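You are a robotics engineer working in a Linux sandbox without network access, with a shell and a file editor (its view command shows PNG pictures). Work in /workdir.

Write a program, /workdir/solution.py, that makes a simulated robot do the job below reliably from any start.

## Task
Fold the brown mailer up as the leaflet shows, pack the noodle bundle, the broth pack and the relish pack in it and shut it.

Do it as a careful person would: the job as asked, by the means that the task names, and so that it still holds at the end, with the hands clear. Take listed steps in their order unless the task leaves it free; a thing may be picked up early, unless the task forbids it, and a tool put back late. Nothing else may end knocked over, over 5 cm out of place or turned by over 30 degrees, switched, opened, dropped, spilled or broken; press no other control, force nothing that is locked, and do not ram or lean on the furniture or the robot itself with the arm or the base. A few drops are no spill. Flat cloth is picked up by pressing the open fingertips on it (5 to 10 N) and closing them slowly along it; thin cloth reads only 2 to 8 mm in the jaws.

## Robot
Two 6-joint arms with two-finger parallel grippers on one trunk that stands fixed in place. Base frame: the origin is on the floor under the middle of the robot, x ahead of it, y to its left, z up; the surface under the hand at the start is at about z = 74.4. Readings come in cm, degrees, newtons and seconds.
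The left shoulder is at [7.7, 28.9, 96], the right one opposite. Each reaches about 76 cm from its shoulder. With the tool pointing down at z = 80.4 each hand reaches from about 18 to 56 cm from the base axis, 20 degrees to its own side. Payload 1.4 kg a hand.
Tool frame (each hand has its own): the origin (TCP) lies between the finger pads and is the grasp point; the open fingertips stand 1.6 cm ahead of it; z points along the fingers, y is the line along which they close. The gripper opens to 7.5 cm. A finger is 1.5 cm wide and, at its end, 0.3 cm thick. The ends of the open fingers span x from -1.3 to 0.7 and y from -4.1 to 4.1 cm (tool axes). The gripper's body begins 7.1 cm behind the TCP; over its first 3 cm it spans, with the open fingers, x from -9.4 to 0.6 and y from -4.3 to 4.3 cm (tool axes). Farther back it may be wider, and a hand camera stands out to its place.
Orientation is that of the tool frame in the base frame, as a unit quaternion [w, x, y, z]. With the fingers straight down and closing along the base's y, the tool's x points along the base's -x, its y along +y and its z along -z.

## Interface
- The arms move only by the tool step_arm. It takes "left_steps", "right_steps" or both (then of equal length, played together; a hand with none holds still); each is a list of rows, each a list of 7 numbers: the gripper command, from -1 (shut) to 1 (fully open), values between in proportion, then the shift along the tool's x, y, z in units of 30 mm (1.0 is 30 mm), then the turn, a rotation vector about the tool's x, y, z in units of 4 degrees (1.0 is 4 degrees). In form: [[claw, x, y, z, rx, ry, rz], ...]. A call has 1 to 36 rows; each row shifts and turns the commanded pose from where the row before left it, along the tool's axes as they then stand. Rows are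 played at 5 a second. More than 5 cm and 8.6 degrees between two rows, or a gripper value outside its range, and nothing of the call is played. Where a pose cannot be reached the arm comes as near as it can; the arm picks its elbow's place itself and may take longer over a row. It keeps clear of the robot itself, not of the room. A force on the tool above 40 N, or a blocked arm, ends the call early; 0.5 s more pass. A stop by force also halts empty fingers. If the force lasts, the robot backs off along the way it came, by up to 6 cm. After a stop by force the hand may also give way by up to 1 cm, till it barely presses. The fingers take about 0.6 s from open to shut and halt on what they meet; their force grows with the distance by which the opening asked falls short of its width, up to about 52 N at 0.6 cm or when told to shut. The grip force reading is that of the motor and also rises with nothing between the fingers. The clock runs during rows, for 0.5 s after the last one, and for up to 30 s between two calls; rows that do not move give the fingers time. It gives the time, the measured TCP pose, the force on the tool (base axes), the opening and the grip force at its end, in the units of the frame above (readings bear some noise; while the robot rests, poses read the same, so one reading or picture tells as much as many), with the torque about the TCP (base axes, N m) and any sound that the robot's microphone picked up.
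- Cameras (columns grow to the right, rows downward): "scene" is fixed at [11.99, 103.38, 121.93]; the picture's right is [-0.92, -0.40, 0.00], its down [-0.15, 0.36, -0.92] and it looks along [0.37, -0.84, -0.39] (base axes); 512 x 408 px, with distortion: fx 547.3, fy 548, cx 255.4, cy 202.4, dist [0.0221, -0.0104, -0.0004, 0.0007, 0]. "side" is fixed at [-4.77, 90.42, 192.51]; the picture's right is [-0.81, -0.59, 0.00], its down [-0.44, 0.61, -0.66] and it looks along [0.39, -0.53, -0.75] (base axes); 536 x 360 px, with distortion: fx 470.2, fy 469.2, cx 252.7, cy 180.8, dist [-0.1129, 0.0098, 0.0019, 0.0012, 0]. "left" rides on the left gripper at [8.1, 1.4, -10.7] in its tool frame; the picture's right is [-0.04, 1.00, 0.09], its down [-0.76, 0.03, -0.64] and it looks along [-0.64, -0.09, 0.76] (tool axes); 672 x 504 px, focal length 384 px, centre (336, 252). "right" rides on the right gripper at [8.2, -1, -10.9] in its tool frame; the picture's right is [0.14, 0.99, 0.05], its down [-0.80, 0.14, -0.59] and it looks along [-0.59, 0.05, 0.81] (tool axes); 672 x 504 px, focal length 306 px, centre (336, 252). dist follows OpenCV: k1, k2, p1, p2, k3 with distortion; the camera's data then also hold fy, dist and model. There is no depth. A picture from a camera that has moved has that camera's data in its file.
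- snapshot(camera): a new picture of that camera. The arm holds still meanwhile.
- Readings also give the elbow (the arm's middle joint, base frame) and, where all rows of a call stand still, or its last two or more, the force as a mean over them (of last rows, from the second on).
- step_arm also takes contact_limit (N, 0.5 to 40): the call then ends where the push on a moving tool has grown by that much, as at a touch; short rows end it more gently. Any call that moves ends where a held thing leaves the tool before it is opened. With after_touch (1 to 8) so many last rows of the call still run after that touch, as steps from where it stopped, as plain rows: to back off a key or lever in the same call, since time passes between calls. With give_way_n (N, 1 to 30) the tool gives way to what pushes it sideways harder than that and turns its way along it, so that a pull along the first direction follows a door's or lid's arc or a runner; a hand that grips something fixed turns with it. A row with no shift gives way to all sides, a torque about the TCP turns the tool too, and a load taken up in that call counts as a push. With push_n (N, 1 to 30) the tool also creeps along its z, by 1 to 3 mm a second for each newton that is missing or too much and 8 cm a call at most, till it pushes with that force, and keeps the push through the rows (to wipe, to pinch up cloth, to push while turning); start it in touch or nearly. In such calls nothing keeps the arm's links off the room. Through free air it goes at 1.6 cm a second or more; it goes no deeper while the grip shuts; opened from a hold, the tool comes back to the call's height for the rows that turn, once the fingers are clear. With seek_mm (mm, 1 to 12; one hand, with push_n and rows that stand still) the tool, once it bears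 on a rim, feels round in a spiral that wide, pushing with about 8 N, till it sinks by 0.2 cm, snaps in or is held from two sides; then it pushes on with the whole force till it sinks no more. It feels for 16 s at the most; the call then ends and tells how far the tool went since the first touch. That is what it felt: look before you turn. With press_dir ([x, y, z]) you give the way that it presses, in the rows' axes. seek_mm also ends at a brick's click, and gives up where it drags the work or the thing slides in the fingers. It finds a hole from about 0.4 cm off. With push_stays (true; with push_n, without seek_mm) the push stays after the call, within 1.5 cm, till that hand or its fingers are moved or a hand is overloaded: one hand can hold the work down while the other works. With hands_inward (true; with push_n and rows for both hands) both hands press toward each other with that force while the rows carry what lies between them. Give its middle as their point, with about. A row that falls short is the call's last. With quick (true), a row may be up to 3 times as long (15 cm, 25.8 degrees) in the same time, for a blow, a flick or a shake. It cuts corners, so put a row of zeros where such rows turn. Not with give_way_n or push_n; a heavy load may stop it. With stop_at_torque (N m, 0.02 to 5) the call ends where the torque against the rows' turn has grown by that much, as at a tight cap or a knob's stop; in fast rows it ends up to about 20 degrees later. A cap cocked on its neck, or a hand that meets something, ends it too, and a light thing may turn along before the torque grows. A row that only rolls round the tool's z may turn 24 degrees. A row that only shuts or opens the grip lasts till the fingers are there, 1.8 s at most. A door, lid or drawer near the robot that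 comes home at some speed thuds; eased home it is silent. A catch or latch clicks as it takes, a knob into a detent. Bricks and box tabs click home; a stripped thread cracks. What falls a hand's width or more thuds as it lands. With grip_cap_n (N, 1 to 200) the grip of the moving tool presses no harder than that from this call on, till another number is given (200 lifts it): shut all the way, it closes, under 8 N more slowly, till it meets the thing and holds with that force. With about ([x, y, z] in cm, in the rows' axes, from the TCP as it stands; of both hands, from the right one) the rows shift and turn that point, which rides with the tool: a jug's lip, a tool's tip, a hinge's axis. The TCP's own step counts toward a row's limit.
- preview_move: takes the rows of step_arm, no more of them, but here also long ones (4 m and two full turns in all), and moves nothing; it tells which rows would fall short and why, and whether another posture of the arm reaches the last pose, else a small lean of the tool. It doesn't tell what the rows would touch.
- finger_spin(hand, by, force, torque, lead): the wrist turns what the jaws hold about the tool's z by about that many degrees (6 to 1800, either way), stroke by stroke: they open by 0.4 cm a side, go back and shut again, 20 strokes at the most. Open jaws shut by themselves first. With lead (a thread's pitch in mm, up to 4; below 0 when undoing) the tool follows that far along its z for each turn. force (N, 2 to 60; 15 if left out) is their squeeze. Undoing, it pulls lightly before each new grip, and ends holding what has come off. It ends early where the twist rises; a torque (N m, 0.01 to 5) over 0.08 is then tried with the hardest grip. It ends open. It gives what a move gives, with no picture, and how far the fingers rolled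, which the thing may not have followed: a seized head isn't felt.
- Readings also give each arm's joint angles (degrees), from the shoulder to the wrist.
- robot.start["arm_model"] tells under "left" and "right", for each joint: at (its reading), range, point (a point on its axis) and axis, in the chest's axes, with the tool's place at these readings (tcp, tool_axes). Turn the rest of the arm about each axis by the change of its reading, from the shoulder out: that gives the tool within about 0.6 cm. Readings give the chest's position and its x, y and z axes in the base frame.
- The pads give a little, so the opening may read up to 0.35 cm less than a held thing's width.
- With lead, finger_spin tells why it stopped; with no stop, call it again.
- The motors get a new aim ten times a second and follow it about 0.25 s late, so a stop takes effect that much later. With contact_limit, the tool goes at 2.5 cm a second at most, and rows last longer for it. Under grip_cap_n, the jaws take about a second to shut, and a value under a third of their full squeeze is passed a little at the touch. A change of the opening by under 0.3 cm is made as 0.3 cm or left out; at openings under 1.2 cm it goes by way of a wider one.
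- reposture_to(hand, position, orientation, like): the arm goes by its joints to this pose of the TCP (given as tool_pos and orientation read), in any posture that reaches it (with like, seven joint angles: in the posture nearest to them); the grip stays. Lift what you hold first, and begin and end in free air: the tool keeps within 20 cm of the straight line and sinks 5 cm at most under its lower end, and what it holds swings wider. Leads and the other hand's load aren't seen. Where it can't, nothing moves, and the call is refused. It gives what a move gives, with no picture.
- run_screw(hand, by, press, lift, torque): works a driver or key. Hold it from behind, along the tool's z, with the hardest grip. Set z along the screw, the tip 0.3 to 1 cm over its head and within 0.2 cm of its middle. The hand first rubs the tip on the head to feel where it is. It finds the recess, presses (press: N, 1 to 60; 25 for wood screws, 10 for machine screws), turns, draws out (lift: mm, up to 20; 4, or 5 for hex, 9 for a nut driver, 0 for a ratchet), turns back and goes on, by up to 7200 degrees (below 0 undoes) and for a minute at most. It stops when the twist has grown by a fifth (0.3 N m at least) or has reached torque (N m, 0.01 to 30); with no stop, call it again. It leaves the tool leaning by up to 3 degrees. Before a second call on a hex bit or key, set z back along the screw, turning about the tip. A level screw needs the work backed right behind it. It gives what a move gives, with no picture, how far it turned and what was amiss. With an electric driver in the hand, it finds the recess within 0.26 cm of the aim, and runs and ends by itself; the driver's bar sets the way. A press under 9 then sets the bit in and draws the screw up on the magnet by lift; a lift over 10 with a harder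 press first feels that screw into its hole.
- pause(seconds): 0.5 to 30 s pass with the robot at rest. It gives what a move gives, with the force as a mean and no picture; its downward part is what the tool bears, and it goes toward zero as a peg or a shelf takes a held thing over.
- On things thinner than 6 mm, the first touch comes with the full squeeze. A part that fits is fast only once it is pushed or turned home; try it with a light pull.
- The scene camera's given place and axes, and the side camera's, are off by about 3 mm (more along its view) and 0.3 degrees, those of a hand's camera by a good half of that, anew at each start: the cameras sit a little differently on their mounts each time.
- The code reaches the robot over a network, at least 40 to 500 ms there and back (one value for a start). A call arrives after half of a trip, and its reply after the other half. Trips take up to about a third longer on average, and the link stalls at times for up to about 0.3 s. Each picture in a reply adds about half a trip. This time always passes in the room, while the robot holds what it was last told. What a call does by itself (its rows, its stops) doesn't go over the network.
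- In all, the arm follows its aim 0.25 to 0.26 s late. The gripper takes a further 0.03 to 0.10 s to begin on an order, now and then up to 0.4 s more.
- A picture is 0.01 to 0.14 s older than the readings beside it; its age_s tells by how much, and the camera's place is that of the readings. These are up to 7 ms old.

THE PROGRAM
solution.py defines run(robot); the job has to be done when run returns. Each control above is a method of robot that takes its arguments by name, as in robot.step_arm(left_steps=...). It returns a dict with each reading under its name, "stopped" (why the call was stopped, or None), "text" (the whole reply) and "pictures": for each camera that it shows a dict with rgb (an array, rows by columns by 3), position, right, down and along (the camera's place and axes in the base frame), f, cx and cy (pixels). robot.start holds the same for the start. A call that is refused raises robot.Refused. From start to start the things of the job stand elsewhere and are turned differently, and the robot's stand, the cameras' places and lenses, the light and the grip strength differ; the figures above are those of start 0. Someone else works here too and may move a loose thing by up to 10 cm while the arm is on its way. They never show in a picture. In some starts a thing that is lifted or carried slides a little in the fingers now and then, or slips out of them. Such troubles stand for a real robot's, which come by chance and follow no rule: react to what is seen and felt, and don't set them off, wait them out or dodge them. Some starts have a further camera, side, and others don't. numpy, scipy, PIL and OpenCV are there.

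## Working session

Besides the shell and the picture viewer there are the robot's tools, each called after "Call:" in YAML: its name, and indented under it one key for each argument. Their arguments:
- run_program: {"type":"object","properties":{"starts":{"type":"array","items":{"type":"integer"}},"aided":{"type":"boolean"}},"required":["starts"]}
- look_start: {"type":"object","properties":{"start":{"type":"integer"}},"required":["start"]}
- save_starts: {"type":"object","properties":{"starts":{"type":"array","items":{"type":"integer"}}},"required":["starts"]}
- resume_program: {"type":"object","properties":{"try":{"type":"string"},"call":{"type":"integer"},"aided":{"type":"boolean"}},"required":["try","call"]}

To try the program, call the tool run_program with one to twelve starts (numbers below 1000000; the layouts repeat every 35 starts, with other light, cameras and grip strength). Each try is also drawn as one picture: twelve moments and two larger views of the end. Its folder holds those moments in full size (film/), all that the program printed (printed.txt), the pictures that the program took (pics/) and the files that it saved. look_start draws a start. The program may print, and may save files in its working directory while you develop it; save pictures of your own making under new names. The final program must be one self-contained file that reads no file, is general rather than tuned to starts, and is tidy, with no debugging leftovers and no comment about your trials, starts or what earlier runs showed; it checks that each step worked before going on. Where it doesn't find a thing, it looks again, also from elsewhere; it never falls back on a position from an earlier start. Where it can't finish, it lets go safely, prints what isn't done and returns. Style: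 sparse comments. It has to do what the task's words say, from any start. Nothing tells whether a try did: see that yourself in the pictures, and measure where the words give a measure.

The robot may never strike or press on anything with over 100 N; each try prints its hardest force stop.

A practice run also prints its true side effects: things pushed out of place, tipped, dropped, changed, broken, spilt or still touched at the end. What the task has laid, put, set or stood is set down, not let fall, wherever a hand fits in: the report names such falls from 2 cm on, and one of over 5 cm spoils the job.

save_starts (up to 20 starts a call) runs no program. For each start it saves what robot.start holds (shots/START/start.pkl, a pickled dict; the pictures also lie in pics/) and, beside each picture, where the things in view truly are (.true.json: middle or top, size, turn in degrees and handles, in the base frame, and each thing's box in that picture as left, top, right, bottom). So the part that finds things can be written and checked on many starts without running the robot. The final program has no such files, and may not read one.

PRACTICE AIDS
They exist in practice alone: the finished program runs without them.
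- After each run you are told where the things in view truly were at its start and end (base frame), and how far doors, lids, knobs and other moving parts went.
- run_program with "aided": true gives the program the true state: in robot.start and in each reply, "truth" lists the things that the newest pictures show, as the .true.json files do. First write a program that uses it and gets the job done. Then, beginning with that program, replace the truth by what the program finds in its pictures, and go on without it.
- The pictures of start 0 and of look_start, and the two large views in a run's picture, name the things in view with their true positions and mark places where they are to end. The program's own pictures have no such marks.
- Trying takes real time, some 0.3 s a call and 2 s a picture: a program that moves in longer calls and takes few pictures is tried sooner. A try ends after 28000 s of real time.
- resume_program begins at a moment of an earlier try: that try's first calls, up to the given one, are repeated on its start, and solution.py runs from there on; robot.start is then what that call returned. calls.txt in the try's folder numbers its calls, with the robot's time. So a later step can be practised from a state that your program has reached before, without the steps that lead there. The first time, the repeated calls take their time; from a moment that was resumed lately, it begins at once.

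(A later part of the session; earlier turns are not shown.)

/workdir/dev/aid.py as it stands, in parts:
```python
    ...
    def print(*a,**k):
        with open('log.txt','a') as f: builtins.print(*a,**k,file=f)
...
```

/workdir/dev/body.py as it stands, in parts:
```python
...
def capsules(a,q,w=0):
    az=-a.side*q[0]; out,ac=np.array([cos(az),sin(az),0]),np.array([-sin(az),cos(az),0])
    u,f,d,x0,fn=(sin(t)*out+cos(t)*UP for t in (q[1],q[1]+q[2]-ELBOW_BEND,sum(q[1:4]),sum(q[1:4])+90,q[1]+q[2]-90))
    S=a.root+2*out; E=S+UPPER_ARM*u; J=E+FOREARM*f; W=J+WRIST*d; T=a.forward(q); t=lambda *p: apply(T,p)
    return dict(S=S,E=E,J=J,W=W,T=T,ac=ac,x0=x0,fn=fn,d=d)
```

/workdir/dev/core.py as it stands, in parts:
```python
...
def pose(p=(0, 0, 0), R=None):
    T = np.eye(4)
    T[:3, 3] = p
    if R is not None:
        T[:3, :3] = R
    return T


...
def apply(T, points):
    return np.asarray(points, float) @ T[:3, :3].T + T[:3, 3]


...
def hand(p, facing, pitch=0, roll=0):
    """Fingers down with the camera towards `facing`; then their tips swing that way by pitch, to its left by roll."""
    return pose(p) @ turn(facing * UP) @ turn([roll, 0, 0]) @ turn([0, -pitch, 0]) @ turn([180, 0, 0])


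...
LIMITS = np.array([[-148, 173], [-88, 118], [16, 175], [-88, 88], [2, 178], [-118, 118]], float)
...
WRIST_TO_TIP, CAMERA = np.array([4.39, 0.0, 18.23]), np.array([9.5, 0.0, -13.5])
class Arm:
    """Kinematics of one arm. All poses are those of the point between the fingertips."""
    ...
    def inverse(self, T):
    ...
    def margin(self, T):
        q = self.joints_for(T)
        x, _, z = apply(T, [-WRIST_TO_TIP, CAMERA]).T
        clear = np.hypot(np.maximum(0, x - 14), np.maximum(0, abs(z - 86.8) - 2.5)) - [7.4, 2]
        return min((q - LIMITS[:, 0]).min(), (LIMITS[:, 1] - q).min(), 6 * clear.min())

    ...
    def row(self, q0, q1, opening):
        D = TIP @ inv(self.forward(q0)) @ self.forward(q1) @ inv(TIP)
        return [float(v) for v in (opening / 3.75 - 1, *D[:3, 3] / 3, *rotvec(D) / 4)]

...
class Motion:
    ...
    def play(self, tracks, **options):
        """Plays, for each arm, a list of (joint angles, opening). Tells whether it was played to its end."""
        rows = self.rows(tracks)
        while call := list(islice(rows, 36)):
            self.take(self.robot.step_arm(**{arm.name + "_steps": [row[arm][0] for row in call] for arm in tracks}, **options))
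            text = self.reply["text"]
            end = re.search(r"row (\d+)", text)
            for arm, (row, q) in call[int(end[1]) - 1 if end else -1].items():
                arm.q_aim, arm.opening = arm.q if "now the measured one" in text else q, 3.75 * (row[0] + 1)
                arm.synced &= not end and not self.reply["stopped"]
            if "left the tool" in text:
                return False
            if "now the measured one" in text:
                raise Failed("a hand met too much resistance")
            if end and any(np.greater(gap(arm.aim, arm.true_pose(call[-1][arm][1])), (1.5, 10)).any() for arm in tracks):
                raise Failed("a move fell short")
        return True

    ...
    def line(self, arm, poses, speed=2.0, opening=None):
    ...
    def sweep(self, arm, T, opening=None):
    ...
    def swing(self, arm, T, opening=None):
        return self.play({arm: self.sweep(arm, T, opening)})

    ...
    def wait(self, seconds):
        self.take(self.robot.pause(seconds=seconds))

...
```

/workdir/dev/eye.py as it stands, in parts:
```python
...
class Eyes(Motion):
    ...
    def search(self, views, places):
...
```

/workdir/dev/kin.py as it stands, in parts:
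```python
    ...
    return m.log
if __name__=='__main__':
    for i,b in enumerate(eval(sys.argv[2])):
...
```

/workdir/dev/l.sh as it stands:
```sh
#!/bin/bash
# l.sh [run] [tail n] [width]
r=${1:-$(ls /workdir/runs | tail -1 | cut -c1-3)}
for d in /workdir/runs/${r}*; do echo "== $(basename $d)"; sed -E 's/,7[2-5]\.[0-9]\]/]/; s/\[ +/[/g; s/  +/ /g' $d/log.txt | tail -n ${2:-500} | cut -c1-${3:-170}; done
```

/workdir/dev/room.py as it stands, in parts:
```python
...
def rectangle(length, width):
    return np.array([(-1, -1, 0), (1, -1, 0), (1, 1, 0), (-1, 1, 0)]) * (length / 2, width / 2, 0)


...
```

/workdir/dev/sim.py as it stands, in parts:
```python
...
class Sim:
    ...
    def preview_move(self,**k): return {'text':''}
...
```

Call:
run_program:
  starts: [3,23,28,32]
  aided: true

```text
start 3: the program ran to its end; ended at 121 s after 76 calls; force stops 0; side effects: none; picture: runs/054_start3/film.png
truly, at the start (base frame, cm): brown mailer middle [46.5, 5.7, 73.7], turned 37.0 degrees; noodle bundle middle [48.6, -21.8, 74.3], turned 161.0 degrees; brown mailer inside top [46.3, 6.0, 73.9], turned 37.0 degrees; broth pack middle [39.7, 41.5, 74.4], turned 52.0 degrees; relish pack middle [38.0, -39.1, 74.4], turned -92.0 degrees; brown mailer left lid wing middle [26.4, 13.1, 73.7], turned to 0.0 degrees (shut 90.0, open 0.0); brown mailer left back ear middle [31.1, 5.2, 73.7], turned to 0.0 degrees (shut 90.0, open 0.0); brown mailer lid middle [35.6, 20.0, 73.7], turned to -0.0 degrees (shut 90.0, open 0.0); brown mailer back wall middle [41.0, 12.9, 73.7], turned to -0.0 degrees (shut 90.0, open 0.0); brown mailer tuck flap middle [30.5, 26.8, 73.7], turned to -0.0 degrees (shut 90.0, open 0.0); brown mailer left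 outer wall middle [35.8, -2.5, 73.7], turned to -0.0 degrees (shut 90.0, open 0.0); brown mailer left wall top middle [33.0, -4.6, 73.7], turned to -0.0 degrees (shut 90.0, open 0.0); brown mailer left inner wall middle [30.2, -6.7, 73.7], turned to -0.0 degrees (shut 90.0, open 0.0); brown mailer right lid wing middle [44.8, 27.0, 73.7], turned to 0.0 degrees (shut 90.0, open 0.0); brown mailer right back ear middle [51.1, 20.4, 73.7], turned to 0.0 degrees (shut 90.0, open 0.0); brown mailer left front ear middle [41.9, -9.0, 73.7], turned to -0.0 degrees (shut 90.0, open 0.0)
truly, at the end (base frame, cm): brown mailer middle [46.5, 5.7, 73.7], turned 37.0 degrees; noodle bundle middle [48.6, -21.8, 74.3], turned 161.0 degrees; brown mailer inside top [46.3, 6.0, 73.9], turned 37.0 degrees; broth pack middle [39.7, 41.5, 74.4], turned 52.0 degrees; relish pack middle [38.0, -39.1, 74.4], turned -92.0 degrees; brown mailer tuck flap middle [30.5, 26.8, 73.7], turned to -0.0 degrees (shut 90.0, open 0.0); brown mailer lid middle [35.6, 20.0, 73.7], turned to -0.0 degrees (shut 90.0, open 0.0); brown mailer right lid wing middle [44.8, 27.0, 73.7], turned to 0.0 degrees (shut 90.0, open 0.0); brown mailer left lid wing middle [26.4, 13.1, 73.7], turned to 0.0 degrees (shut 90.0, open 0.0); brown mailer back wall middle [41.0, 12.9, 73.7], turned to -0.0 degrees (shut 90.0, open 0.0); brown mailer right back ear middle [51.1, 20.4, 73.7], turned to 0.0 degrees (shut 90.0, open 0.0); brown mailer left front ear middle [41.9, -9.0, 73.7], turned to -0.0 degrees (shut 90.0, open 0.0); brown mailer left inner wall middle [30.2, -6.7, 73.7], turned to -0.0 degrees (shut 90.0, open 0.0); brown mailer left back ear middle [31.1, 5.2, 73.7], turned to 0.0 degrees (shut 90.0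, open 0.0); brown mailer left wall top middle [33.0, -4.6, 73.7], turned to -0.0 degrees (shut 90.0, open 0.0); brown mailer left outer wall middle [35.8, -2.5, 73.7], turned to -0.0 degrees (shut 90.0, open 0.0)
truly, parts that move: brown mailer left lid wing turns from 90 (shut) to 0 (open) degrees: 0 at the start, 0 to 0 on the way, 0 at the end; brown mailer left back ear turns from 90 (shut) to 0 (open) degrees: 0 at the start, 0 to 0 on the way, 0 at the end; brown mailer lid turns from 90 (shut) to 0 (open) degrees: -0 at the start, -0 to -0 on the way, -0 at the end; brown mailer back wall turns from 90 (shut) to 0 (open) degrees: -0 at the start, -0 to -0 on the way, -0 at the end; brown mailer tuck flap turns from 90 (shut) to 0 (open) degrees: -0 at the start, -0 to -0 on the way, -0 at the end; brown mailer left outer wall turns from 90 (shut) to 0 (open) degrees: -0 at the start, -0 to -0 on the way, -0 at the end; brown mailer left wall top turns from 90 (shut) to 0 (open) degrees: -0 at the start, -0 to -0 on the way, -0 at the end; brown mailer left inner wall turns from 90 (shut) to 0 (open) degrees: -0 at the start, -0 to -0 on the way, -0 at the end

start 23: the program ran to its end; ended at 670 s after 462 calls; force stops 0; side effects: none; picture: runs/054_start23/film.png
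truly, at the start (base frame, cm): brown mailer middle [42.2, -20.1, 74.6], turned -13.0 degrees; noodle bundle middle [24.3, -42.8, 75.2], turned -109.0 degrees; brown mailer inside top [42.3, -19.7, 74.7], turned -13.0 degrees; broth pack middle [43.4, 31.7, 75.2], turned -98.0 degrees; relish pack middle [40.8, -41.3, 75.2], turned 4.0 degrees; brown mailer left back ear middle [31.8, -8.6, 74.6], turned to 0.0 degrees (shut 90.0, open 0.0); brown mailer left lid wing middle [34.9, 0.0, 74.6], turned to 0.0 degrees (shut 90.0, open 0.0); brown mailer left wall top middle [25.6, -16.3, 74.6], turned to 0.0 degrees (shut 90.0, open 0.0); brown mailer left inner wall middle [22.3, -15.6, 74.6], turned to 0.0 degrees (shut 90.0, open 0.0); brown mailer left outer wall middle [29.0, -17.1, 74.6], turned to -0.0 degrees (shut 90.0, open 0.0); brown mailer left front ear middle [27.9, -26.0, 74.6], turned to -0.0 degrees (shut 90.0, open 0.0); brown mailer lid middle [46.1, -2.5, 74.6], turned to -0.0 degrees (shut 90.0, open 0.0); brown mailer back wall middle [44.2, -11.2, 74.6], turned to -0.0 degrees (shut 90.0, open 0.0); brown mailer front wall middle [40.2, -28.9, 74.6], turned to 0.0 degrees (shut 90.0, open 0.0); brown mailer tuck flap middle [48.0, 5.8, 74.6], turned to -0.0 degrees (shut 90.0, open 0.0); brown mailer right lid wing middle [57.4, -5.0, 74.6], turned to 0.0 degrees (shut 90.0, open 0.0)
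truly, at the end (base frame, cm): brown mailer middle [42.2, -20.1, 74.6], turned -13.0 degrees; noodle bundle middle [27.2, -45.7, 75.2], turned -37.0 degrees; brown mailer inside top [42.3, -19.7, 74.7], turned -13.0 degrees; broth pack middle [46.9, 27.9, 75.2], turned 177.0 degrees; relish pack middle [40.8, -41.3, 75.2], turned 4.0 degrees; brown mailer left front ear middle [27.9, -26.0, 74.6], turned to -0.0 degrees (shut 90.0, open 0.0); brown mailer front wall middle [40.2, -28.9, 74.6], turned to 0.0 degrees (shut 90.0, open 0.0); brown mailer left outer wall middle [29.0, -17.1, 74.6], turned to -0.0 degrees (shut 90.0, open 0.0); brown mailer left wall top middle [25.6, -16.3, 74.6], turned to 0.0 degrees (shut 90.0, open 0.0); brown mailer left inner wall middle [22.3, -15.6, 74.6], turned to 0.0 degrees (shut 90.0, open 0.0); brown mailer right front ear middle [52.5, -31.5, 74.6], turned to -0.0 degrees (shut 90.0, open 0.0); brown mailer left back ear middle [31.8, -8.6, 74.6], turned to 0.0 degrees (shut 90.0, open 0.0); brown mailer back wall middle [44.2, -11.2, 74.6], turned to -0.0 degrees (shut 90.0, open 0.0); brown mailer right outer wall middle [55.4, -23.0, 74.6], turned to -0.0 degrees (shut 90.0, open 0.0); brown mailer right wall top middle [58.8, -23.8, 74.6], turned to 0.0 degrees (shut 90.0, open 0.0); brown mailer tuck flap middle [48.0, 5.8, 74.6], turned to -0.0 degrees (shut 90.0, open 0.0)
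truly, parts that move: brown mailer left back ear turns from 90 (shut) to 0 (open) degrees: 0 at the start, 0 to 0 on the way, 0 at the end; brown mailer left lid wing turns from 90 (shut) to 0 (open) degrees: 0 at the start, 0 to 0 on the way, 0 at the end; brown mailer left wall top turns from 90 (shut) to 0 (open) degrees: 0 at the start, 0 to 0 on the way, 0 at the end; brown mailer left inner wall turns from 90 (shut) to 0 (open) degrees: 0 at the start, 0 to 0 on the way, 0 at the end; brown mailer left outer wall turns from 90 (shut) to 0 (open) degrees: -0 at the start, -0 to -0 on the way, -0 at the end; brown mailer left front ear turns from 90 (shut) to 0 (open) degrees: -0 at the start, -0 to -0 on the way, -0 at the end; brown mailer lid turns from 90 (shut) to 0 (open) degrees: -0 at the start, -0 to -0 on the way, -0 at the end; brown mailer back wall turns from 90 (shut) to 0 (open) degrees: -0 at the start, -0 to -0 on the way, -0 at the end

start 28: the program ran to its end; ended at 226 s after 184 calls; force stops 0; side effects: kit box front is still touched; kit box right dust is still touched; picture: runs/054_start28/film.png
truly, at the start (base frame, cm): brown mailer middle [36.1, 10.8, 75.0], turned 146.0 degrees; noodle bundle middle [39.7, 40.9, 75.7], turned 74.0 degrees; brown mailer inside top [35.9, 10.5, 75.2], turned 146.0 degrees; broth pack middle [22.8, -35.1, 75.7], turned -88.0 degrees; relish pack middle [22.6, -23.0, 75.7], turned 170.0 degrees; brown mailer tuck flap middle [21.2, -11.1, 75.0], turned to -0.0 degrees (shut 90.0, open 0.0); brown mailer lid middle [26.0, -4.0, 75.0], turned to -0.0 degrees (shut 90.0, open 0.0); brown mailer right outer wall middle [24.9, 18.4, 75.0], turned to -0.0 degrees (shut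 90.0, open 0.0); brown mailer left lid wing middle [35.5, -10.5, 75.0], turned to 0.0 degrees (shut 90.0, open 0.0); brown mailer right wall top middle [22.1, 20.4, 75.0], turned to -0.0 degrees (shut 90.0, open 0.0); brown mailer right front ear middle [30.7, 25.3, 75.0], turned to -0.0 degrees (shut 90.0, open 0.0); brown mailer right inner wall middle [19.2, 22.3, 75.0], turned to -0.0 degrees (shut 90.0, open 0.0); brown mailer right back ear middle [20.7, 10.6, 75.0], turned to 0.0 degrees (shut 90.0, open 0.0); brown mailer front wall middle [41.2, 18.3, 75.0], turned to 0.0 degrees (shut 90.0, open 0.0); brown mailer back wall middle [31.0, 3.3, 75.0], turned to -0.0 degrees (shut 90.0, open 0.0); brown mailer right lid wing middle [16.4, 2.4, 75.0], turned to 0.0 degrees (shut 90.0, open 0.0)
truly, at the end (base frame, cm): brown mailer middle [37.4, -2.7, 75.0], turned -126.0 degrees; noodle bundle middle [39.4, 45.3, 75.7], turned 26.0 degrees; brown mailer inside top [37.7, -2.9, 75.2], turned -126.0 degrees; broth pack middle [29.3, -45.8, 75.7], turned -35.0 degrees; relish pack middle [40.0, -43.0, 75.7], turned 158.0 degrees; brown mailer right lid wing middle [45.2, -22.6, 75.0], turned to -0.0 degrees (shut 90.0, open 0.0); brown mailer front wall middle [30.1, 2.6, 75.0], turned to -0.0 degrees (shut 90.0, open 0.0); brown mailer right front ear middle [22.7, -7.6, 75.0], turned to 0.1 degrees (shut 90.0, open 0.0); brown mailer right back ear middle [37.2, -18.1, 75.0], turned to 0.0 degrees (shut 90.0, open 0.0); brown mailer lid middle [51.9, -13.2, 75.0], turned to 0.0 degrees (shut 90.0, open 0.0); brown mailer right outer wall middle [29.4, -13.6, 75.0], turned to 0.0 degrees (shut 90.0, open 0.0); brown mailer tuck flap middle [58.8, -18.2,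 75.0], turned to 0.0 degrees (shut 90.0, open 0.0); brown mailer back wall middle [44.7, -8.0, 75.0], turned to -0.0 degrees (shut 90.0, open 0.0); brown mailer left front ear middle [37.6, 12.8, 75.0], turned to 0.0 degrees (shut 90.0, open 0.0); brown mailer right wall top middle [27.4, -16.4, 75.0], turned to -0.0 degrees (shut 90.0, open 0.0); brown mailer right inner wall middle [25.4, -19.2, 75.0], turned to 0.0 degrees (shut 90.0, open 0.0)
truly, parts that move: brown mailer tuck flap turns from 90 (shut) to 0 (open) degrees: -0 at the start, -0 to 0.1 on the way, 0 at the end; brown mailer lid turns from 90 (shut) to 0 (open) degrees: -0 at the start, -0 to -0 on the way, 0 at the end; brown mailer right outer wall turns from 90 (shut) to 0 (open) degrees: -0 at the start, -0 to -0 on the way, 0 at the end; brown mailer left lid wing turns from 90 (shut) to 0 (open) degrees: 0 at the start, -0.1 to 0 on the way, 0 at the end; brown mailer right wall top turns from 90 (shut) to 0 (open) degrees: -0 at the start, -0 to -0 on the way, -0 at the end; brown mailer right front ear turns from 90 (shut) to 0 (open) degrees: -0 at the start, -0 to 0.1 on the way, 0.1 at the end; brown mailer right inner wall turns from 90 (shut) to 0 (open) degrees: -0 at the start, -0 to -0 on the way, 0 at the end; brown mailer right back ear turns from 90 (shut) to 0 (open) degrees: 0 at the start, 0 to 0 on the way, 0 at the end

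start 32: the program ran to its end; ended at 146 s after 166 calls; force stops 0; side effects: none; picture: runs/054_start32/film.png
truly, at the start (base frame, cm): brown mailer middle [30.6, -4.2, 73.5], turned -99.0 degrees; noodle bundle middle [41.6, 29.7, 74.2], turned 54.0 degrees; brown mailer inside top [31.0, -4.2, 73.7], turned -99.0 degrees; broth pack middle [18.7, -42.8, 74.2], turned -96.0 degrees; relish pack middle [32.3, -34.9, 74.2], turned 8.0 degrees; brown mailer front wall middle [21.7, -2.7, 73.5], turned to 0.0 degrees (shut 90.0, open 0.0); brown mailer left front ear middle [23.9, 9.8, 73.5], turned to -0.0 degrees (shut 90.0, open 0.0); brown mailer left outer wall middle [32.9, 9.2, 73.5], turned to -0.0 degrees (shut 90.0, open 0.0); brown mailer back wall middle [39.6, -5.6, 73.5], turned to -0.0 degrees (shut 90.0, open 0.0); brown mailer left wall top middle [33.4, 12.6, 73.5], turned to 0.0 degrees (shut 90.0, open 0.0); brown mailer left back ear middle [41.5, 6.8, 73.5], turned to 0.0 degrees (shut 90.0, open 0.0); brown mailer left inner wall middle [34.0, 16.0, 73.5], turned to 0.0 degrees (shut 90.0, open 0.0); brown mailer right front ear middle [19.8, -15.1, 73.5], turned to -0.0 degrees (shut 90.0, open 0.0); brown mailer right outer wall middle [28.4, -17.5, 73.5], turned to -0.0 degrees (shut 90.0, open 0.0); brown mailer right back ear middle [37.4, -18.1, 73.5], turned to 0.0 degrees (shut 90.0, open 0.0); brown mailer right inner wall middle [27.3, -24.3, 73.5], turned to 0.0 degrees (shut 90.0, open 0.0)
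truly, at the end (base frame, cm): brown mailer middle [30.6, -4.2, 73.5], turned -99.0 degrees; noodle bundle middle [41.5, 45.6, 74.2], turned 24.0 degrees; brown mailer inside top [31.0, -4.2, 73.7], turned -99.0 degrees; broth pack middle [18.7, -42.8, 74.2], turned -96.0 degrees; relish pack middle [32.3, -34.9, 74.2], turned 8.0 degrees; brown mailer right inner wall middle [27.3, -24.3, 73.5], turned to 0.0 degrees (shut 90.0, open 0.0); brown mailer right wall top middle [27.9, -20.9, 73.5], turned to 0.0 degrees (shut 90.0, open 0.0); brown mailer right outer wall middle [28.4, -17.5, 73.5], turned to -0.0 degrees (shut 90.0, open 0.0); brown mailer right back ear middle [37.4, -18.1, 73.5], turned to 0.0 degrees (shut 90.0, open 0.0); brown mailer left inner wall middle [34.0, 16.0, 73.5], turned to 0.0 degrees (shut 90.0, open 0.0); brown mailer left wall top middle [33.4, 12.6, 73.5], turned to 0.0 degrees (shut 90.0, open 0.0); brown mailer right lid wing middle [46.5, -18.5, 73.5], turned to 0.0 degrees (shut 90.0, open 0.0); brown mailer right front ear middle [19.8, -15.1, 73.5], turned to -0.0 degrees (shut 90.0, open 0.0); brown mailer left outer wall middle [32.9, 9.2, 73.5], turned to -0.0 degrees (shut 90.0, open 0.0); brown mailer left front ear middle [23.9, 9.8, 73.5], turned to -0.0 degrees (shut 90.0, open 0.0); brown mailer back wall middle [39.6, -5.6, 73.5], turned to -0.0 degrees (shut 90.0, open 0.0)
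truly, parts that move: brown mailer front wall turns from 90 (shut) to 0 (open) degrees: 0 at the start, 0 to 0 on the way, 0 at the end; brown mailer left front ear turns from 90 (shut) to 0 (open) degrees: -0 at the start, -0 to -0 on the way, -0 at the end; brown mailer left outer wall turns from 90 (shut) to 0 (open) degrees: -0 at the start, -0 to -0 on the way, -0 at the end; brown mailer back wall turns from 90 (shut) to 0 (open) degrees: -0 at the start, -0 to -0 on the way, -0 at the end; brown mailer left wall top turns from 90 (shut) to 0 (open) degrees: 0 at the start, 0 to 0 on the way, 0 at the end; brown mailer left back ear turns from 90 (shut) to 0 (open) degrees: 0 at the start, 0 to 0 on the way, 0 at the end; brown mailer left inner wall turns from 90 (shut) to 0 (open) degrees: 0 at the start, 0 to 0 on the way, 0 at the end; brown mailer right front ear turns from 90 (shut) to 0 (open) degrees: -0 at the start, -0 to -0 on the way, -0 at the end
```

```bash
cd /workdir/dev; for s in 3 28 32; do ./l.sh 054_start$s 22 170 | sed -n '1,/^== /{p}' | head -24; done 2>/dev/null | awk '!s[$0]++'; head -30 ../runs/054_start23/log.txt | cut -c1-130
```

```text
== 054_start3
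surveyed [0.1 -0.1 0.2] 0.3 t120 box[46.5,5.7]37/0
FAILED the noodle pack could not be taken t120 box[46.5,5.7]37/0
== 054_start32
== 054_start28
*noodle False [39.5 41.3] 74 [39.7, 40.9] 74.0 0 0.95
picked t112 box[36.1,10.8]146/0 |l [14.3 -27. 0.7] F[1 1 1] w4.32/6
shelved 6.0 t118 box[36.1,10.8]146/0 |l [17. -30.5 0.9] F[0 1 4] w4.32/6
*noodle False [38.9 45.4] 26 [39.4, 45.3] 26.0 0 0.97
*broth False [22. -35.2] -87 [22.8, -35.1] -88.0 0 0.95
picked t139 box[36.1,10.8]146/0 |r [-14.2 46.2 1. ] F[-1 0 0] w4.58/5
shelved 6.4 t145 box[36.1,10.8]146/0 |r [-26.1 50.7 0.8] F[2 0 2] w4.23/18
*broth False [29.1 -45.8] -34 [29.3, -45.8] -35.0 0 0.97
*relish True [21.8 -22.6] -18 [22.6, -23.0] 170.0 0 0.74
*relish False [21.9 -22.8] -11 [22.6, -23.0] 170.0 0 0.80
picked t168 box[36.1,10.8]146/0 |r [-7.1 35.8 0.7] F[1 1 2] w4.14/6
shelved 4.4 t175 box[36.1,10.8]146/0 |r [-33.1 42.4 0.9] F[2 1 4] w4.14/6
*relish False [39.6 -42.9] -23 [40.0, -43.0] 158.0 0 1.00
*moved e(0.0,-0.0,0) t186 box[36.1,10.8]146/0
slid t199 box[33.9,-0.7]-168/0 |l [-1. -6.9 0.5] F[-6 1 10] |r [-14.5 18.8 0.7] F[7 4 19]
*slide_blank e(0.0,-0.0,0) t201 box[33.9,-0.7]-168/0
*moved e(-0.1,0.0,-0) t205 box[33.9,-0.7]-168/0
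slid t216 box[37.3,-2.7]-126/0 |l [-10.9 -10. 0.5] F[4 -3 10] |r [3.6 26.4 0.9] F[5 -3 14]
*slide_blank e(-0.1,0.1,0) t217 box[37.4,-2.7]-126/0
*moved e(-0.0,0.0,-0) t221 box[37.4,-2.7]-126/0
 !! 226 left hand out of reach, approached as far as the arm can: row 2 (row 2: the arm would meet the robot's body; short by 1.9 cm and 4.0 degrees)
FAILED a move fell short t226 box[37.4,-2.7]-126/0
surveyed [-0.3 -0.3 0.2] -0.2 t98 box[30.6,-4.2]-99/0
*noodle False [41.4 29.4] 53 [41.6, 29.7] 54.0 0 0.73
picked t120 box[30.6,-4.2]-99/0 |l [-34.9 5.3 0.5] F[0 0 3] w3.88/10
shelved 6.0 t126 box[30.6,-4.2]-99/0 |l [-50.6 2.8 0.6] F[0 -1 3] w3.88/5
*noodle False [41.3 45.2] 27 [41.5, 45.6] 24.0 0 0.74
FAILED the broth pack could not be taken t134 box[30.6,-4.2]-99/0
surveyed [ 0.1 -0.1 0.2] -0.0 t124 box[42.2,-20.1,74.6]-13/0
*noodle False [ 24.2 -43.9] 71 [24.3, -42.8] -109.0 0 0.93
picked t147 box[42.2,-20.1,74.6]-13/0 |r [-12.4 -27.1 0.5] F[0 0 0] w4.23/6
  !! 155 right hand out of reach, approached as far as the arm can: row 1 (row 1: the arm would meet the robot's body; short by 0.
shelved 7.0 t155 box[42.2,-20.1,74.6]-13/0 |r [ -7.8 -29. 2.2] F[ 1 0 -2] w4.23/6
*noodle False [ 28.1 -46.7] -37 [27.2, -45.7] -37.0 0 0.86
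*broth False [43.6 32.1] 82 [43.4, 31.7] -98.0 0 0.91
picked t182 box[42.2,-20.1,74.6]-13/0 |l [-10.1 51.3 0.4] F[ 0 -1 1] w4.29/5
shelved -0.4 t191 box[42.2,-20.1,74.6]-13/0 |l [-5.5 47.7 0.4] F[-1 0 0] w4.29/4
*broth False [47.3 27.8] -2 [46.7, 27.9] 177.0 0 0.87
*broth True [50.4 33.1] 1 [49.6, 32.3] 178.0 0 0.82
*broth False [50.7 33. ] -1 [50.1, 33.1] 178.0 0 0.88
picked t223 box[42.2,-20.1,74.6]-13/0 |l [-3.3 53.7 0.6] F[ 0 -1 2] w4.26/6
shelved -0.4 t230 box[42.2,-20.1,74.6]-13/0 |l [-2.6 48.4 0.4] F[-3 0 2] w4.26/5
*broth False [50.2 27.6] -4 [49.6, 27.7] 177.0 0 0.92
*broth False [50.2 27.6] -5 [49.6, 27.7] 177.0 0 0.92
picked t257 box[42.2,-20.1,74.6]-13/0 |l [-2.7 48.5 0.5] F[-1 -1 1] w4.26/5
shelved -0.4 t264 box[42.2,-20.1,74.6]-13/0 |l [-3. 48.2 0.4] F[-3 0 2] w4.26/5
*broth False [50.  27.8] -4 [49.3, 27.9] 177.0 0 0.88
*broth False [49.9 27.8] -3 [49.3, 27.9] 177.0 0 0.84
picked t291 box[42.2,-20.1,74.6]-13/0 |l [-3. 48.6 0.5] F[-1 0 -1] w4.29/4
shelved -0.4 t298 box[42.2,-20.1,74.6]-13/0 |l [-3.5 48.2 0.4] F[-2 0 2] w4.29/5
*broth False [49.4 27.7] -3 [48.8, 27.9] 177.0 0 0.89
*broth False [49.5 27.7] -4 [48.8, 27.9] 177.0 0 0.90
picked t324 box[42.2,-20.1,74.6]-13/0 |l [-3.4 48.3 0.5] F[0 0 2] w4.29/5
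shelved -0.4 t331 box[42.2,-20.1,74.6]-13/0 |l [-3.9 48.1 0.5] F[1 1 3] w4.29/5
*broth False [48.9 27.8] -3 [48.4, 27.9] 177.0 0 0.87
*broth False [49.  27.9] -4 [48.4, 27.9] 177.0 0 0.88
picked t357 box[42.2,-20.1,74.6]-13/0 |l [-3.9 48.4 0.5] F[-1 -1 -1] w4.29/4
shelved -0.4 t364 box[42.2,-20.1,74.6]-13/0 |l [-4.7 48. 0.4] F[-3 -1 0] w4.26/5
```

```bash
cd /workdir/dev && cat body.py mk.sh && cat > e8.py <<'E'
import pickle
def note(*a): pass
def run(robot):
    m=Motion(robot); rng=np.random.default_rng(0); log=[]
    m.play({a:m.sweep(a,hand([32,38*a.side,92],180),7.5) for a in m.arms})
    for a,w,N in (m.left,7.5,330),(m.left,0,220),(m.right,7.5,150):
        m.swing(a,hand([36,30*a.side,84],180),w); m.wait(1); n=0
        while n<N:
            y=rng.uniform(-12,62)*a.side; T=hand([rng.uniform(10,22),y,rng.choice([75,76,80,84,90])+rng.uniform(-1,1)],180+rng.uniform(-130,130),rng.uniform(-50,25),rng.uniform(-25,25))
            P=[pose([d,0,0])@T for d in np.linspace(16,0,32)]; Q=np.array([a.inverse(p) for p in P])
            ok=np.minimum(Q-LIMITS[:,0],LIMITS[:,1]-Q).min(1)>1; k=ok.cumprod().sum()
            if k<8 or a.margin(P[0])<20 or a.margin(P[k-1])>12: continue
            wr=apply(P[k-1],-WRIST_TO_TIP)
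            if min(wr[0],apply(P[k-1],CAMERA)[0]+6)>24: continue
            Q=np.vstack([np.linspace(a.q_aim,Q[0],6)[:-1],Q[:k]]); n+=1
            try: t=robot.preview_move(**{a.name+'_steps':[a.row(p,q,w) for p,q in zip(Q,Q[1:])]})['text']
            except robot.Refused as e: t='REF '+str(e)
            log.append((a.name,w,Q,t))
        m.swing(a,hand([32,38*a.side,92],180),7.5)
    pickle.dump(log,open('log.pkl','wb'))
E
cat core.py e8.py > ../solution.py
```

```text
from core import *
def capsules(a,q,w=0):
    az=-a.side*q[0]; out,ac=np.array([cos(az),sin(az),0]),np.array([-sin(az),cos(az),0])
    u,f,d,x0,fn=(sin(t)*out+cos(t)*UP for t in (q[1],q[1]+q[2]-ELBOW_BEND,sum(q[1:4]),sum(q[1:4])+90,q[1]+q[2]-90))
    S=a.root+2*out; E=S+UPPER_ARM*u; J=E+FOREARM*f; W=J+WRIST*d; T=a.forward(q); t=lambda *p: apply(T,p)
    return dict(S=S,E=E,J=J,W=W,T=T,ac=ac,x0=x0,fn=fn,d=d)
#!/bin/bash
cd /workdir/dev; cat "$@" > ../solution.py
```

Call:
run_program:
  starts: [7]
  aided: true

```text
start 7: the program ran to its end; ended at 278 s after 710 calls; force stops 0; side effects: none; picture: runs/055_start7/film.png
truly, at the start (base frame, cm): brown mailer middle [38.1, 10.5, 75.0], turned -102.0 degrees; noodle bundle middle [30.3, -18.6, 75.7], turned -50.0 degrees; brown mailer inside top [38.5, 10.4, 75.1], turned -102.0 degrees; broth pack middle [52.0, 48.5, 75.6], turned 17.0 degrees; relish pack middle [38.9, -39.1, 75.6], turned -151.0 degrees; brown mailer right inner wall middle [33.7, -9.5, 75.0], turned to 0.0 degrees (shut 90.0, open 0.0); brown mailer right wall top middle [34.5, -6.1, 75.0], turned to 0.0 degrees (shut 90.0, open 0.0); brown mailer right outer wall middle [35.2, -2.7, 75.0], turned to -0.0 degrees (shut 90.0, open 0.0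); brown mailer right front ear middle [26.7, 0.0, 75.0], turned to -0.0 degrees (shut 90.0, open 0.0); brown mailer right back ear middle [44.1, -3.8, 75.0], turned to 0.0 degrees (shut 90.0, open 0.0); brown mailer front wall middle [29.3, 12.4, 75.0], turned to 0.0 degrees (shut 90.0, open 0.0); brown mailer left front ear middle [32.1, 24.7, 75.0], turned to -0.0 degrees (shut 90.0, open 0.0); brown mailer left outer wall middle [41.0, 23.6, 75.0], turned to -0.0 degrees (shut 90.0, open 0.0); brown mailer right lid wing middle [53.2, -4.7, 75.0], turned to 0.0 degrees (shut 90.0, open 0.0); brown mailer left wall top middle [41.7, 27.0, 75.0], turned to 0.0 degrees (shut 90.0, open 0.0); brown mailer back wall middle [47.0, 8.5, 75.0], turned to -0.0 degrees (shut 90.0, open 0.0)
truly, at the end (base frame, cm): brown mailer middle [38.1, 10.5, 75.0], turned -102.0 degrees; noodle bundle middle [30.3, -18.6, 75.7], turned -50.0 degrees; brown mailer inside top [38.5, 10.4, 75.1], turned -102.0 degrees; broth pack middle [52.0, 48.5, 75.6], turned 17.0 degrees; relish pack middle [38.9, -39.1, 75.6], turned -151.0 degrees; brown mailer left inner wall middle [42.5, 30.4, 75.0], turned to 0.0 degrees (shut 90.0, open 0.0); brown mailer left front ear middle [32.1, 24.7, 75.0], turned to -0.0 degrees (shut 90.0, open 0.0); brown mailer left wall top middle [41.7, 27.0, 75.0], turned to 0.0 degrees (shut 90.0, open 0.0); brown mailer left outer wall middle [41.0, 23.6, 75.0], turned to -0.0 degrees (shut 90.0, open 0.0); brown mailer left back ear middle [49.5, 20.9, 75.0], turned to 0.0 degrees (shut 90.0, open 0.0); brown mailer front wall middle [29.3, 12.4, 75.0], turned to 0.0 degrees (shut 90.0, open 0.0); brown mailer right inner wall middle [33.7, -9.5, 75.0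], turned to 0.0 degrees (shut 90.0, open 0.0); brown mailer right wall top middle [34.5, -6.1, 75.0], turned to 0.0 degrees (shut 90.0, open 0.0); brown mailer back wall middle [47.0, 8.5, 75.0], turned to -0.0 degrees (shut 90.0, open 0.0); brown mailer left lid wing middle [58.2, 17.9, 75.0], turned to 0.0 degrees (shut 90.0, open 0.0); brown mailer right outer wall middle [35.2, -2.7, 75.0], turned to -0.0 degrees (shut 90.0, open 0.0)
truly, parts that move: brown mailer right inner wall turns from 90 (shut) to 0 (open) degrees: 0 at the start, 0 to 0 on the way, 0 at the end; brown mailer right wall top turns from 90 (shut) to 0 (open) degrees: 0 at the start, 0 to 0 on the way, 0 at the end; brown mailer right outer wall turns from 90 (shut) to 0 (open) degrees: -0 at the start, -0 to -0 on the way, -0 at the end; brown mailer right front ear turns from 90 (shut) to 0 (open) degrees: -0 at the start, -0 to -0 on the way, -0 at the end; brown mailer right back ear turns from 90 (shut) to 0 (open) degrees: 0 at the start, 0 to 0 on the way, 0 at the end; brown mailer front wall turns from 90 (shut) to 0 (open) degrees: 0 at the start, 0 to 0 on the way, 0 at the end; brown mailer left front ear turns from 90 (shut) to 0 (open) degrees: -0 at the start, -0 to -0 on the way, -0 at the end; brown mailer left outer wall turns from 90 (shut) to 0 (open) degrees: -0 at the start, -0 to -0 on the way, -0 at the end
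```

```bash
cd /workdir/dev && cat > coll3.py <<'E'
from body import *
import pickle,re,collections
np.set_printoptions(precision=1,suppress=True,linewidth=200)
log=pickle.load(open('../runs/055_start7/log.pkl','rb'))
A={'left':Arm('left',1),'right':Arm('right',-1)}
print(collections.Counter(re.sub(r'[-\d.]+','#',t)[:110] for *_,t in log).most_common(6))
OK=[];BAD=[]
for n,w,Q,t in log:
    k=re.search(r'row (\d+): the arm would meet the robot',t)
    if t.startswith('every'): OK.append((n,w,Q[-1]))
    elif k and int(k[1])>6 and re.search(r'row (\d+)',t)[1]==k[1]: i=int(k[1]); BAD.append((n,w,(Q[i]+Q[i-1])/2))
print(len(OK),len(BAD))
def pts(n,w,q):
    c=capsules(A[n],q); T=c['T']; t=lambda *p: apply(T,p)
    P={'W':[c['W']],'Wo':[c['W']-6*c['x0']],'Wi':[c['W']+3*c['x0']],'J':[c['J']],'barrel':[t(-4.4,0,-14),t(-4.4,0,-10)],'rail':[t(x,y,-8) for x in(-9.4,.6) for y in(-4.3,4.3)],'slide':[t(x,s*(w/2+1.9),-6.3) for x in(-9.3,.6) for s in(-1,1)],'cam':[t(9.5,0,-13.5)],'stalk':[t(4,0,-13.5)],'tip':[t(0,s*w/2,0) for s in(-1,1)],'fore':np.linspace(c['E']+6*c['fn'],c['J'],6)[:-1]}
    return {k:np.array(v) for k,v in P.items()}
def dist(p,Y=45): return np.linalg.norm(np.maximum(0,np.c_[p[:,0]-14,abs(p[:,1])-Y,np.abs(p[:,2]-86.8)-2.5]),axis=1).min()
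if __name__=='__main__':
  for S in BAD,OK:
    P=[pts(*b) for b in S]; D=np.array([[dist(p) for p in x.values()] for x in P]); y=np.array([abs(x['W'][0,1]) for x in P])
    print(list(P[0])); 
    for sel in y<38,y>38: print(sel.sum()); print(np.percentile(D[sel],[0,3,10,30,50],axis=0))
E
./py coll3.py
```

```text
[('every row is in reach', 172), ("left hand would fall short: row #, #, #, #, #, #, # (row #: the arm would meet the robot's body; short by # cm", 27), ("left hand would fall short: row #, #, #, #, #, #, #, # (row #: the arm would meet the robot's body; short by #", 23), ("left hand would fall short: row #, #, #, #, #, #, #, #, #, # (row #: the arm would meet the robot's body; shor", 23), ("left hand would fall short: row #, #, #, #, #, #, #, #, #, #, #, #, #, # (row #: the arm would meet the robot'", 22), ("left hand would fall short: row #, # (row #: the arm would meet the robot's body; short by # cm and # degrees;", 21)]
172 527
['W', 'Wo', 'Wi', 'J', 'barrel', 'rail', 'slide', 'cam', 'stalk', 'tip', 'fore']
424
[[ 3.6  7.5  1.9  6.2  3.3  0.   0.   0.   0.   0.  11. ]
 [ 6.4  9.4  4.  10.2  5.6  0.5  0.5  0.   1.3  2.9 13.8]
 [ 7.9 11.5  5.8 11.4  6.5  1.7  1.7  0.   2.1  4.5 15.3]
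 [10.  13.7  8.  14.2  8.2  3.3  3.   2.5  5.3  8.1 17.1]
 [11.1 15.5  9.4 15.7  9.3  4.1  4.1  3.8  6.4 10.  18.6]]
103
[[ 4.1  8.9  2.8  5.2  4.1  0.   0.   0.   0.   0.  10. ]
 [ 5.4  9.9  3.3  9.9  4.5  0.6  0.3  0.   1.1  4.1 14.1]
 [ 6.6 11.3  4.7 11.4  5.9  1.2  1.3  1.1  2.2  5.2 15.5]
 [ 8.6 13.1  6.5 13.3  6.8  2.7  3.   4.   4.3  8.3 16.8]
 [ 9.8 14.   7.9 14.8  7.7  3.6  3.8  5.3  5.7  9.8 17.6]]
['W', 'Wo', 'Wi', 'J', 'barrel', 'rail', 'slide', 'cam', 'stalk', 'tip', 'fore']
46
[[ 8.5 11.5  6.4 12.5  4.5  0.   0.4  0.   0.   0.2 16.4]
 [ 8.5 12.5  6.4 13.8  6.5  1.1  0.7  0.   0.7  1.1 16.8]
 [ 9.8 13.9  7.7 14.3  7.4  1.8  1.8  0.   2.6  4.1 17.5]
 [11.8 15.8 10.  16.7  9.4  3.3  4.   1.9  4.6  6.9 19. ]
 [13.4 16.9 11.7 18.2 10.7  4.6  4.7  2.5  5.9  8.8 20.1]]
126
[[ 5.5 10.5  2.6  6.7  3.5  0.   0.5  0.   0.   3.  11.3]
 [ 7.3 12.   5.  12.   6.   1.7  1.5  0.   1.6  4.9 15.4]
 [ 9.1 14.4  6.6 13.2  7.8  2.9  3.4  0.6  3.2  6.8 16.8]
 [11.3 16.8  9.5 16.   9.7  5.2  5.2  4.1  6.2  9.6 18.7]
 [14.4 19.6 11.9 18.6 11.9  7.3  7.3  7.   8.6 11.6 20.4]]
```

```bash
cd /workdir/dev && cat > /tmp/c.py <<'E'
from coll3 import *
S=12; top=np.full((30*S,80*S,3),255,'u1'); side=np.full((30*S,40*S,3),255,'u1'); side2=side.copy()
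R={'W':3,'Wo':3,'Wi':2,'J':3,'barrel':2.9,'rail':.3,'slide':.3,'cam':1,'stalk':.3,'tip':.2,'fore':2.5}
for ks,col in (['cam','stalk'],(255,160,160)),(['W','Wo','J','barrel','fore'],(0,160,0)),(['rail','slide','tip'],(0,0,255)):
  for b in OK+BAD:
    P=pts(*b)
    for k in ks:
        for p in P[k]:
            y=p[1]*A[b[0]].side
            if 84<p[2]<89.5: cv2.circle(top,(int((y+15)*S),int((p[0])*S)),int(R[k]*S),col,-1)
            if 20<y<38: cv2.circle(side,(int((p[2]-68)*S),int(p[0]*S)),int(R[k]*S),col,-1)
            if y<18: cv2.circle(side2,(int((p[2]-68)*S),int(p[0]*S)),int(R[k]*S),col,-1)
cv2.rectangle(top,(0,0),(60*S,14*S),0); cv2.line(top,(15*S,0),(15*S,14*S),0)
for s in side,side2: cv2.rectangle(s,(int(16.3*S),0),(int(21.3*S),14*S),0)
cv2.imwrite('/tmp/a.png',np.vstack([top,np.hstack([side,side2])])[...,::-1])
E
./py /tmp/c.py >/dev/null
```

```text
(no output)
```

View /tmp/a.png

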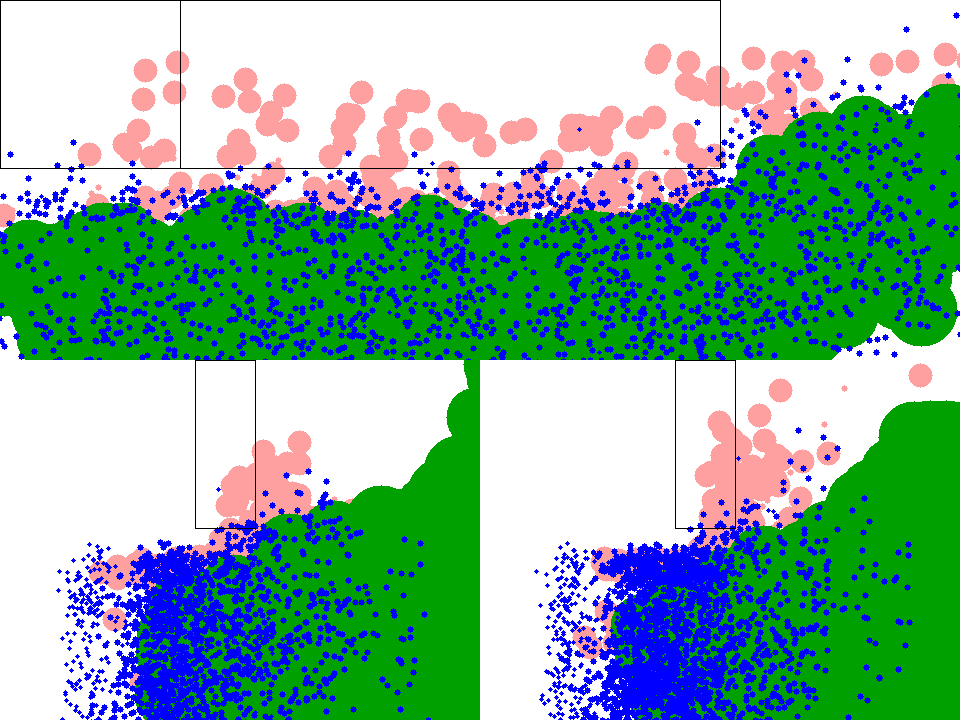

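```bash
cd /workdir/dev && cat > /tmp/c.py <<'E'
from coll3 import *
def fr(n,w,q):
    a=A[n]; c=capsules(a,q); T=c['T']; return T,c['W'],c['x0'],c['J'],w
F=[np.array(x) for x in zip(*[fr(*b) for b in BAD+OK])]; nb=len(BAD)
def sd(p,b):
    d=np.stack([p[...,0]-b[0],abs(p[...,1])-b[1],p[...,2]-b[2]],-1); return np.linalg.norm(d.clip(0),axis=-1)+d.max(-1).clip(None,0)
def clear(x):
    T,W,x0,J,w=F; b=[14,x[0],x[1]]; t=lambda X,Y,Z: T[:,:3,3]+T[:,:3,0]*X+T[:,:3,1]*np.reshape(Y,(-1,1))+T[:,:3,2]*Z
    two=lambda X,Y,Z: np.minimum(sd(t(X,Y,Z),b),sd(t(X,-Y,Z),b))
    return {'W':sd(W+x[2]*x0,b)-x[3],'bar':sd(t(-4.4,0,x[4]),b)-x[5],'cam':sd(t(x[6],0,x[7]),b)-x[8],'r1':two(x[9],x[10],x[11])-x[12],'r2':two(x[13],x[10],x[11])-x[12],
      's1':two(x[14],w/2+x[15],x[16])-x[17],'s2':two(x[18],w/2+x[15],x[16])-x[17],'tip':two(x[19],w/2+x[20],x[21])-x[22]}
x0=np.array([40,84.,0,6,-12,5,9.5,-13.5,2,-8,3,-8,3,0,-8,1,-6,2,0,0,0,-1,2])
def res(x):
    c=np.min(list(clear(x).values()),0); return np.r_[c[:nb],c[nb:].clip(None,0),.03*(x-x0)]
best=None
for i in range(12):
    r=least_squares(res,x0+np.random.randn(len(x0))*(i>0),loss='soft_l1',f_scale=.3)
    if best is None or r.cost<best.cost: best=r
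x=best.x; print(best.cost,x); C=clear(x); c=np.array(list(C.values()))[:,:nb]
for i,k in enumerate(C): s=c.argmin(0)==i; print(k,s.sum(),np.percentile(c[i,s],[0,5,25,75,95,100]).round(2) if s.any() else '')
print(np.sort(res(x)[nb:-len(x)])[:5])
E
./py /tmp/c.py | tail -n +3
```

```text
45.234820112359344 [ 42.1  85.8  -0.    6.  -10.5   6.2   9.1 -14.4   2.9 -10.    4.7  -9.3   1.3   0.6  -8.3   1.3  -7.8   3.6  -0.5  -0.3  -0.   -1.9   3.2]
W 0 
bar 13 [-0.4 -0.4 -0.2  0.2  0.5  0.7]
cam 163 [-1.2 -0.7 -0.3  0.6  1.5  4.8]
r1 11 [-0.4 -0.4 -0.2  0.1  0.2  0.2]
r2 24 [-0.5 -0.4 -0.2  0.2  0.5  0.6]
s1 62 [-1.3 -0.6 -0.1  0.2  0.3  1.3]
s2 154 [-0.6 -0.4 -0.2  0.1  0.4  2.3]
tip 100 [-1.7 -0.8 -0.3  0.3  3.2  4.6]
[-0.6 -0.6 -0.5 -0.2 -0.2]
```

```bash
cd /workdir/dev && cat >> /tmp/c.py <<'E'
for j in np.argsort(-abs(c.min(0)))[:22]:
    n,w,q=BAD[j]; T=F[0][j]; print(n[0],w,list(C)[c[:,j].argmin()],c[:,j].min().round(1),'tip',T[:3,3],'z',T[:3,2],'cam',apply(T,CAMERA),'W',F[1][j],q.round())
E
./py /tmp/c.py | tail -n 22
```

```text
r 7.5 cam 4.8 tip [ 29.6 -31.5  90.7] z [ 0.8  0.2 -0.6] cam [ 13.2 -31.1  92.7] W [ 18.8 -36.6 105.1] [-27. -41. 157.  21.  58.  -1.]
l 7.5 cam 4.8 tip [26.7 26.3 84.4] z [ 0.4 -0.1 -0.9] cam [12.3 25.7 92.5] W [ 22.5  28.5 102.6] [  5. -26. 155.  25.  88.  15.]
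r 7.5 tip 4.6 tip [ 21.1 -17.5  90.8] z [ 0.4  0.7 -0.7] cam [ 12.  -31.2  92.5] W [ 16.6 -27.6 106. ] [ 13. -52. 157.  38.  55. -27.]
l 7.5 cam 3.7 tip [23.5 40.7 84.3] z [ 0.2  0.5 -0.8] cam [13.2 30.  91.5] W [ 24.2  32.2 101. ] [ -7. -16. 151.  28. 122.  16.]
l 0 tip 3.7 tip [18.8 24.9 89.7] z [ 0.4 -0.6 -0.7] cam [10.9 39.1 92.6] W [ 13.4  33.  105.7] [-22. -51. 154.  67.  46. -81.]
l 0 tip 3.6 tip [19.3 20.3 89.1] z [ 0.4 -0.1 -0.9] cam [ 13.5  12.6 102.5] W [ 12.8  26.9 105.4] [ 24. -59. 157.  59.  92. 110.]
l 7.5 tip 3.5 tip [22.4 32.3 90.7] z [ 0.4  0.2 -0.9] cam [ 18.9  38.5 105.5] W [ 13.7  24.7 105.5] [ 34. -49. 154.  59. 113. -76.]
l 0 tip 3.5 tip [17.4 22.8 90.2] z [ 0.2 -0.8 -0.6] cam [11.8 38.3 91.6] W [ 15.8  34.  105.1] [-22. -33. 150.  75.  41. -93.]
l 0 cam 3.3 tip [22.6 28.5 80. ] z [ 0.2  0.1 -1. ] cam [10.7 25.2 91. ] W [22.7 28.1 98.8] [  6. -14. 156.  26.  96.  20.]
l 0 tip 3.2 tip [15.7  8.5 90.6] z [ 0.1 -0.8 -0.6] cam [ 8.6 23.4 91.9] W [ 15.7  21.  104.6] [ 43. -46. 160.  19.  61.   4.]
l 7.5 tip 2.7 tip [20.1 34.9 90.5] z [ 0.3 -0.1 -0.9] cam [ 19.6  27.5 105.3] W [ 12.   39.9 106.6] [-59. -38. 148.  63.  71.  60.]
r 7.5 tip 2.7 tip [ 16.4 -40.3  90.9] z [ 0.3 -0.7 -0.7] cam [ 13.1 -24.4  93.9] W [ 11.3 -31.4 106.6] [-15. -68. 155.  61. 125.  61.]
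l 7.5 cam 2.7 tip [22.6 21.8 89.1] z [ 0.6 -0.5 -0.6] cam [10.3 32.7 90.5] W [ 14.1  29.  104.1] [  7. -66. 164.  38.  65. -25.]
r 7.5 tip 2.5 tip [ 20.9 -32.2  89.3] z [ 0.2 -0.4 -0.9] cam [ 15.6 -18.4  96.6] W [ 17.3 -28.4 107.2] [  8. -41. 148.  61. 117.  80.]
l 7.5 tip 2.4 tip [19.4 33.3 89.5] z [ 0.1  0.3 -1. ] cam [ 19.5  38.8 105. ] W [ 18.   24.2 105.8] [ 26. -29. 146.  67. 105. -69.]
l 0 s2 2.3 tip [19.3 38.8 80. ] z [-0.1  0.2 -1. ] cam [13.5 29.2 92.1] W [24.2 37.2 98.1] [-22.  -3. 149.  34. 105.  21.]
l 7.5 tip 2.2 tip [21.5 31.9 89.5] z [ 0.5  0.4 -0.8] cam [11.6 19.7 94.5] W [ 12.8  28.9 105.8] [  9. -65. 157.  55. 116.  65.]
r 7.5 tip 2.1 tip [ 18.2 -19.8  89.7] z [ 0.2 -0.1 -1. ] cam [ 13.9  -9.8 102.2] W [ 15.8 -23.1 108.1] [ 35. -37. 145.  66.  98. 113.]
l 0 s2 2.0 tip [19.1 45.8 83.5] z [ 0.3  0.3 -0.9] cam [ 9.  35.2 91.1] W [ 15.6  42.8 101.7] [-53. -27. 157.  22.  86.  -4.]
l 7.5 tip 2.0 tip [17.3 20.3 89.2] z [ 0.1  0.1 -1. ] cam [ 14.6   9.6 101.5] W [ 17.   22.7 107.8] [ 34. -31. 143.  69.  97. 112.]
l 7.5 tip 2.0 tip [22.2 16.4 84.4] z [ 0.4 -0.2 -0.9] cam [11.1 25.7 92.3] W [ 18.3  18.2 102.7] [ 44. -25. 153.  25.  94.  -0.]
l 0 tip 1.9 tip [19.3 14.4 85. ] z [ 0.3 -0.4 -0.9] cam [ 6.9 21.9 93. ] W [ 18.2  21.5 102.3] [ 35. -32. 158.  25.  79.  22.]
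```

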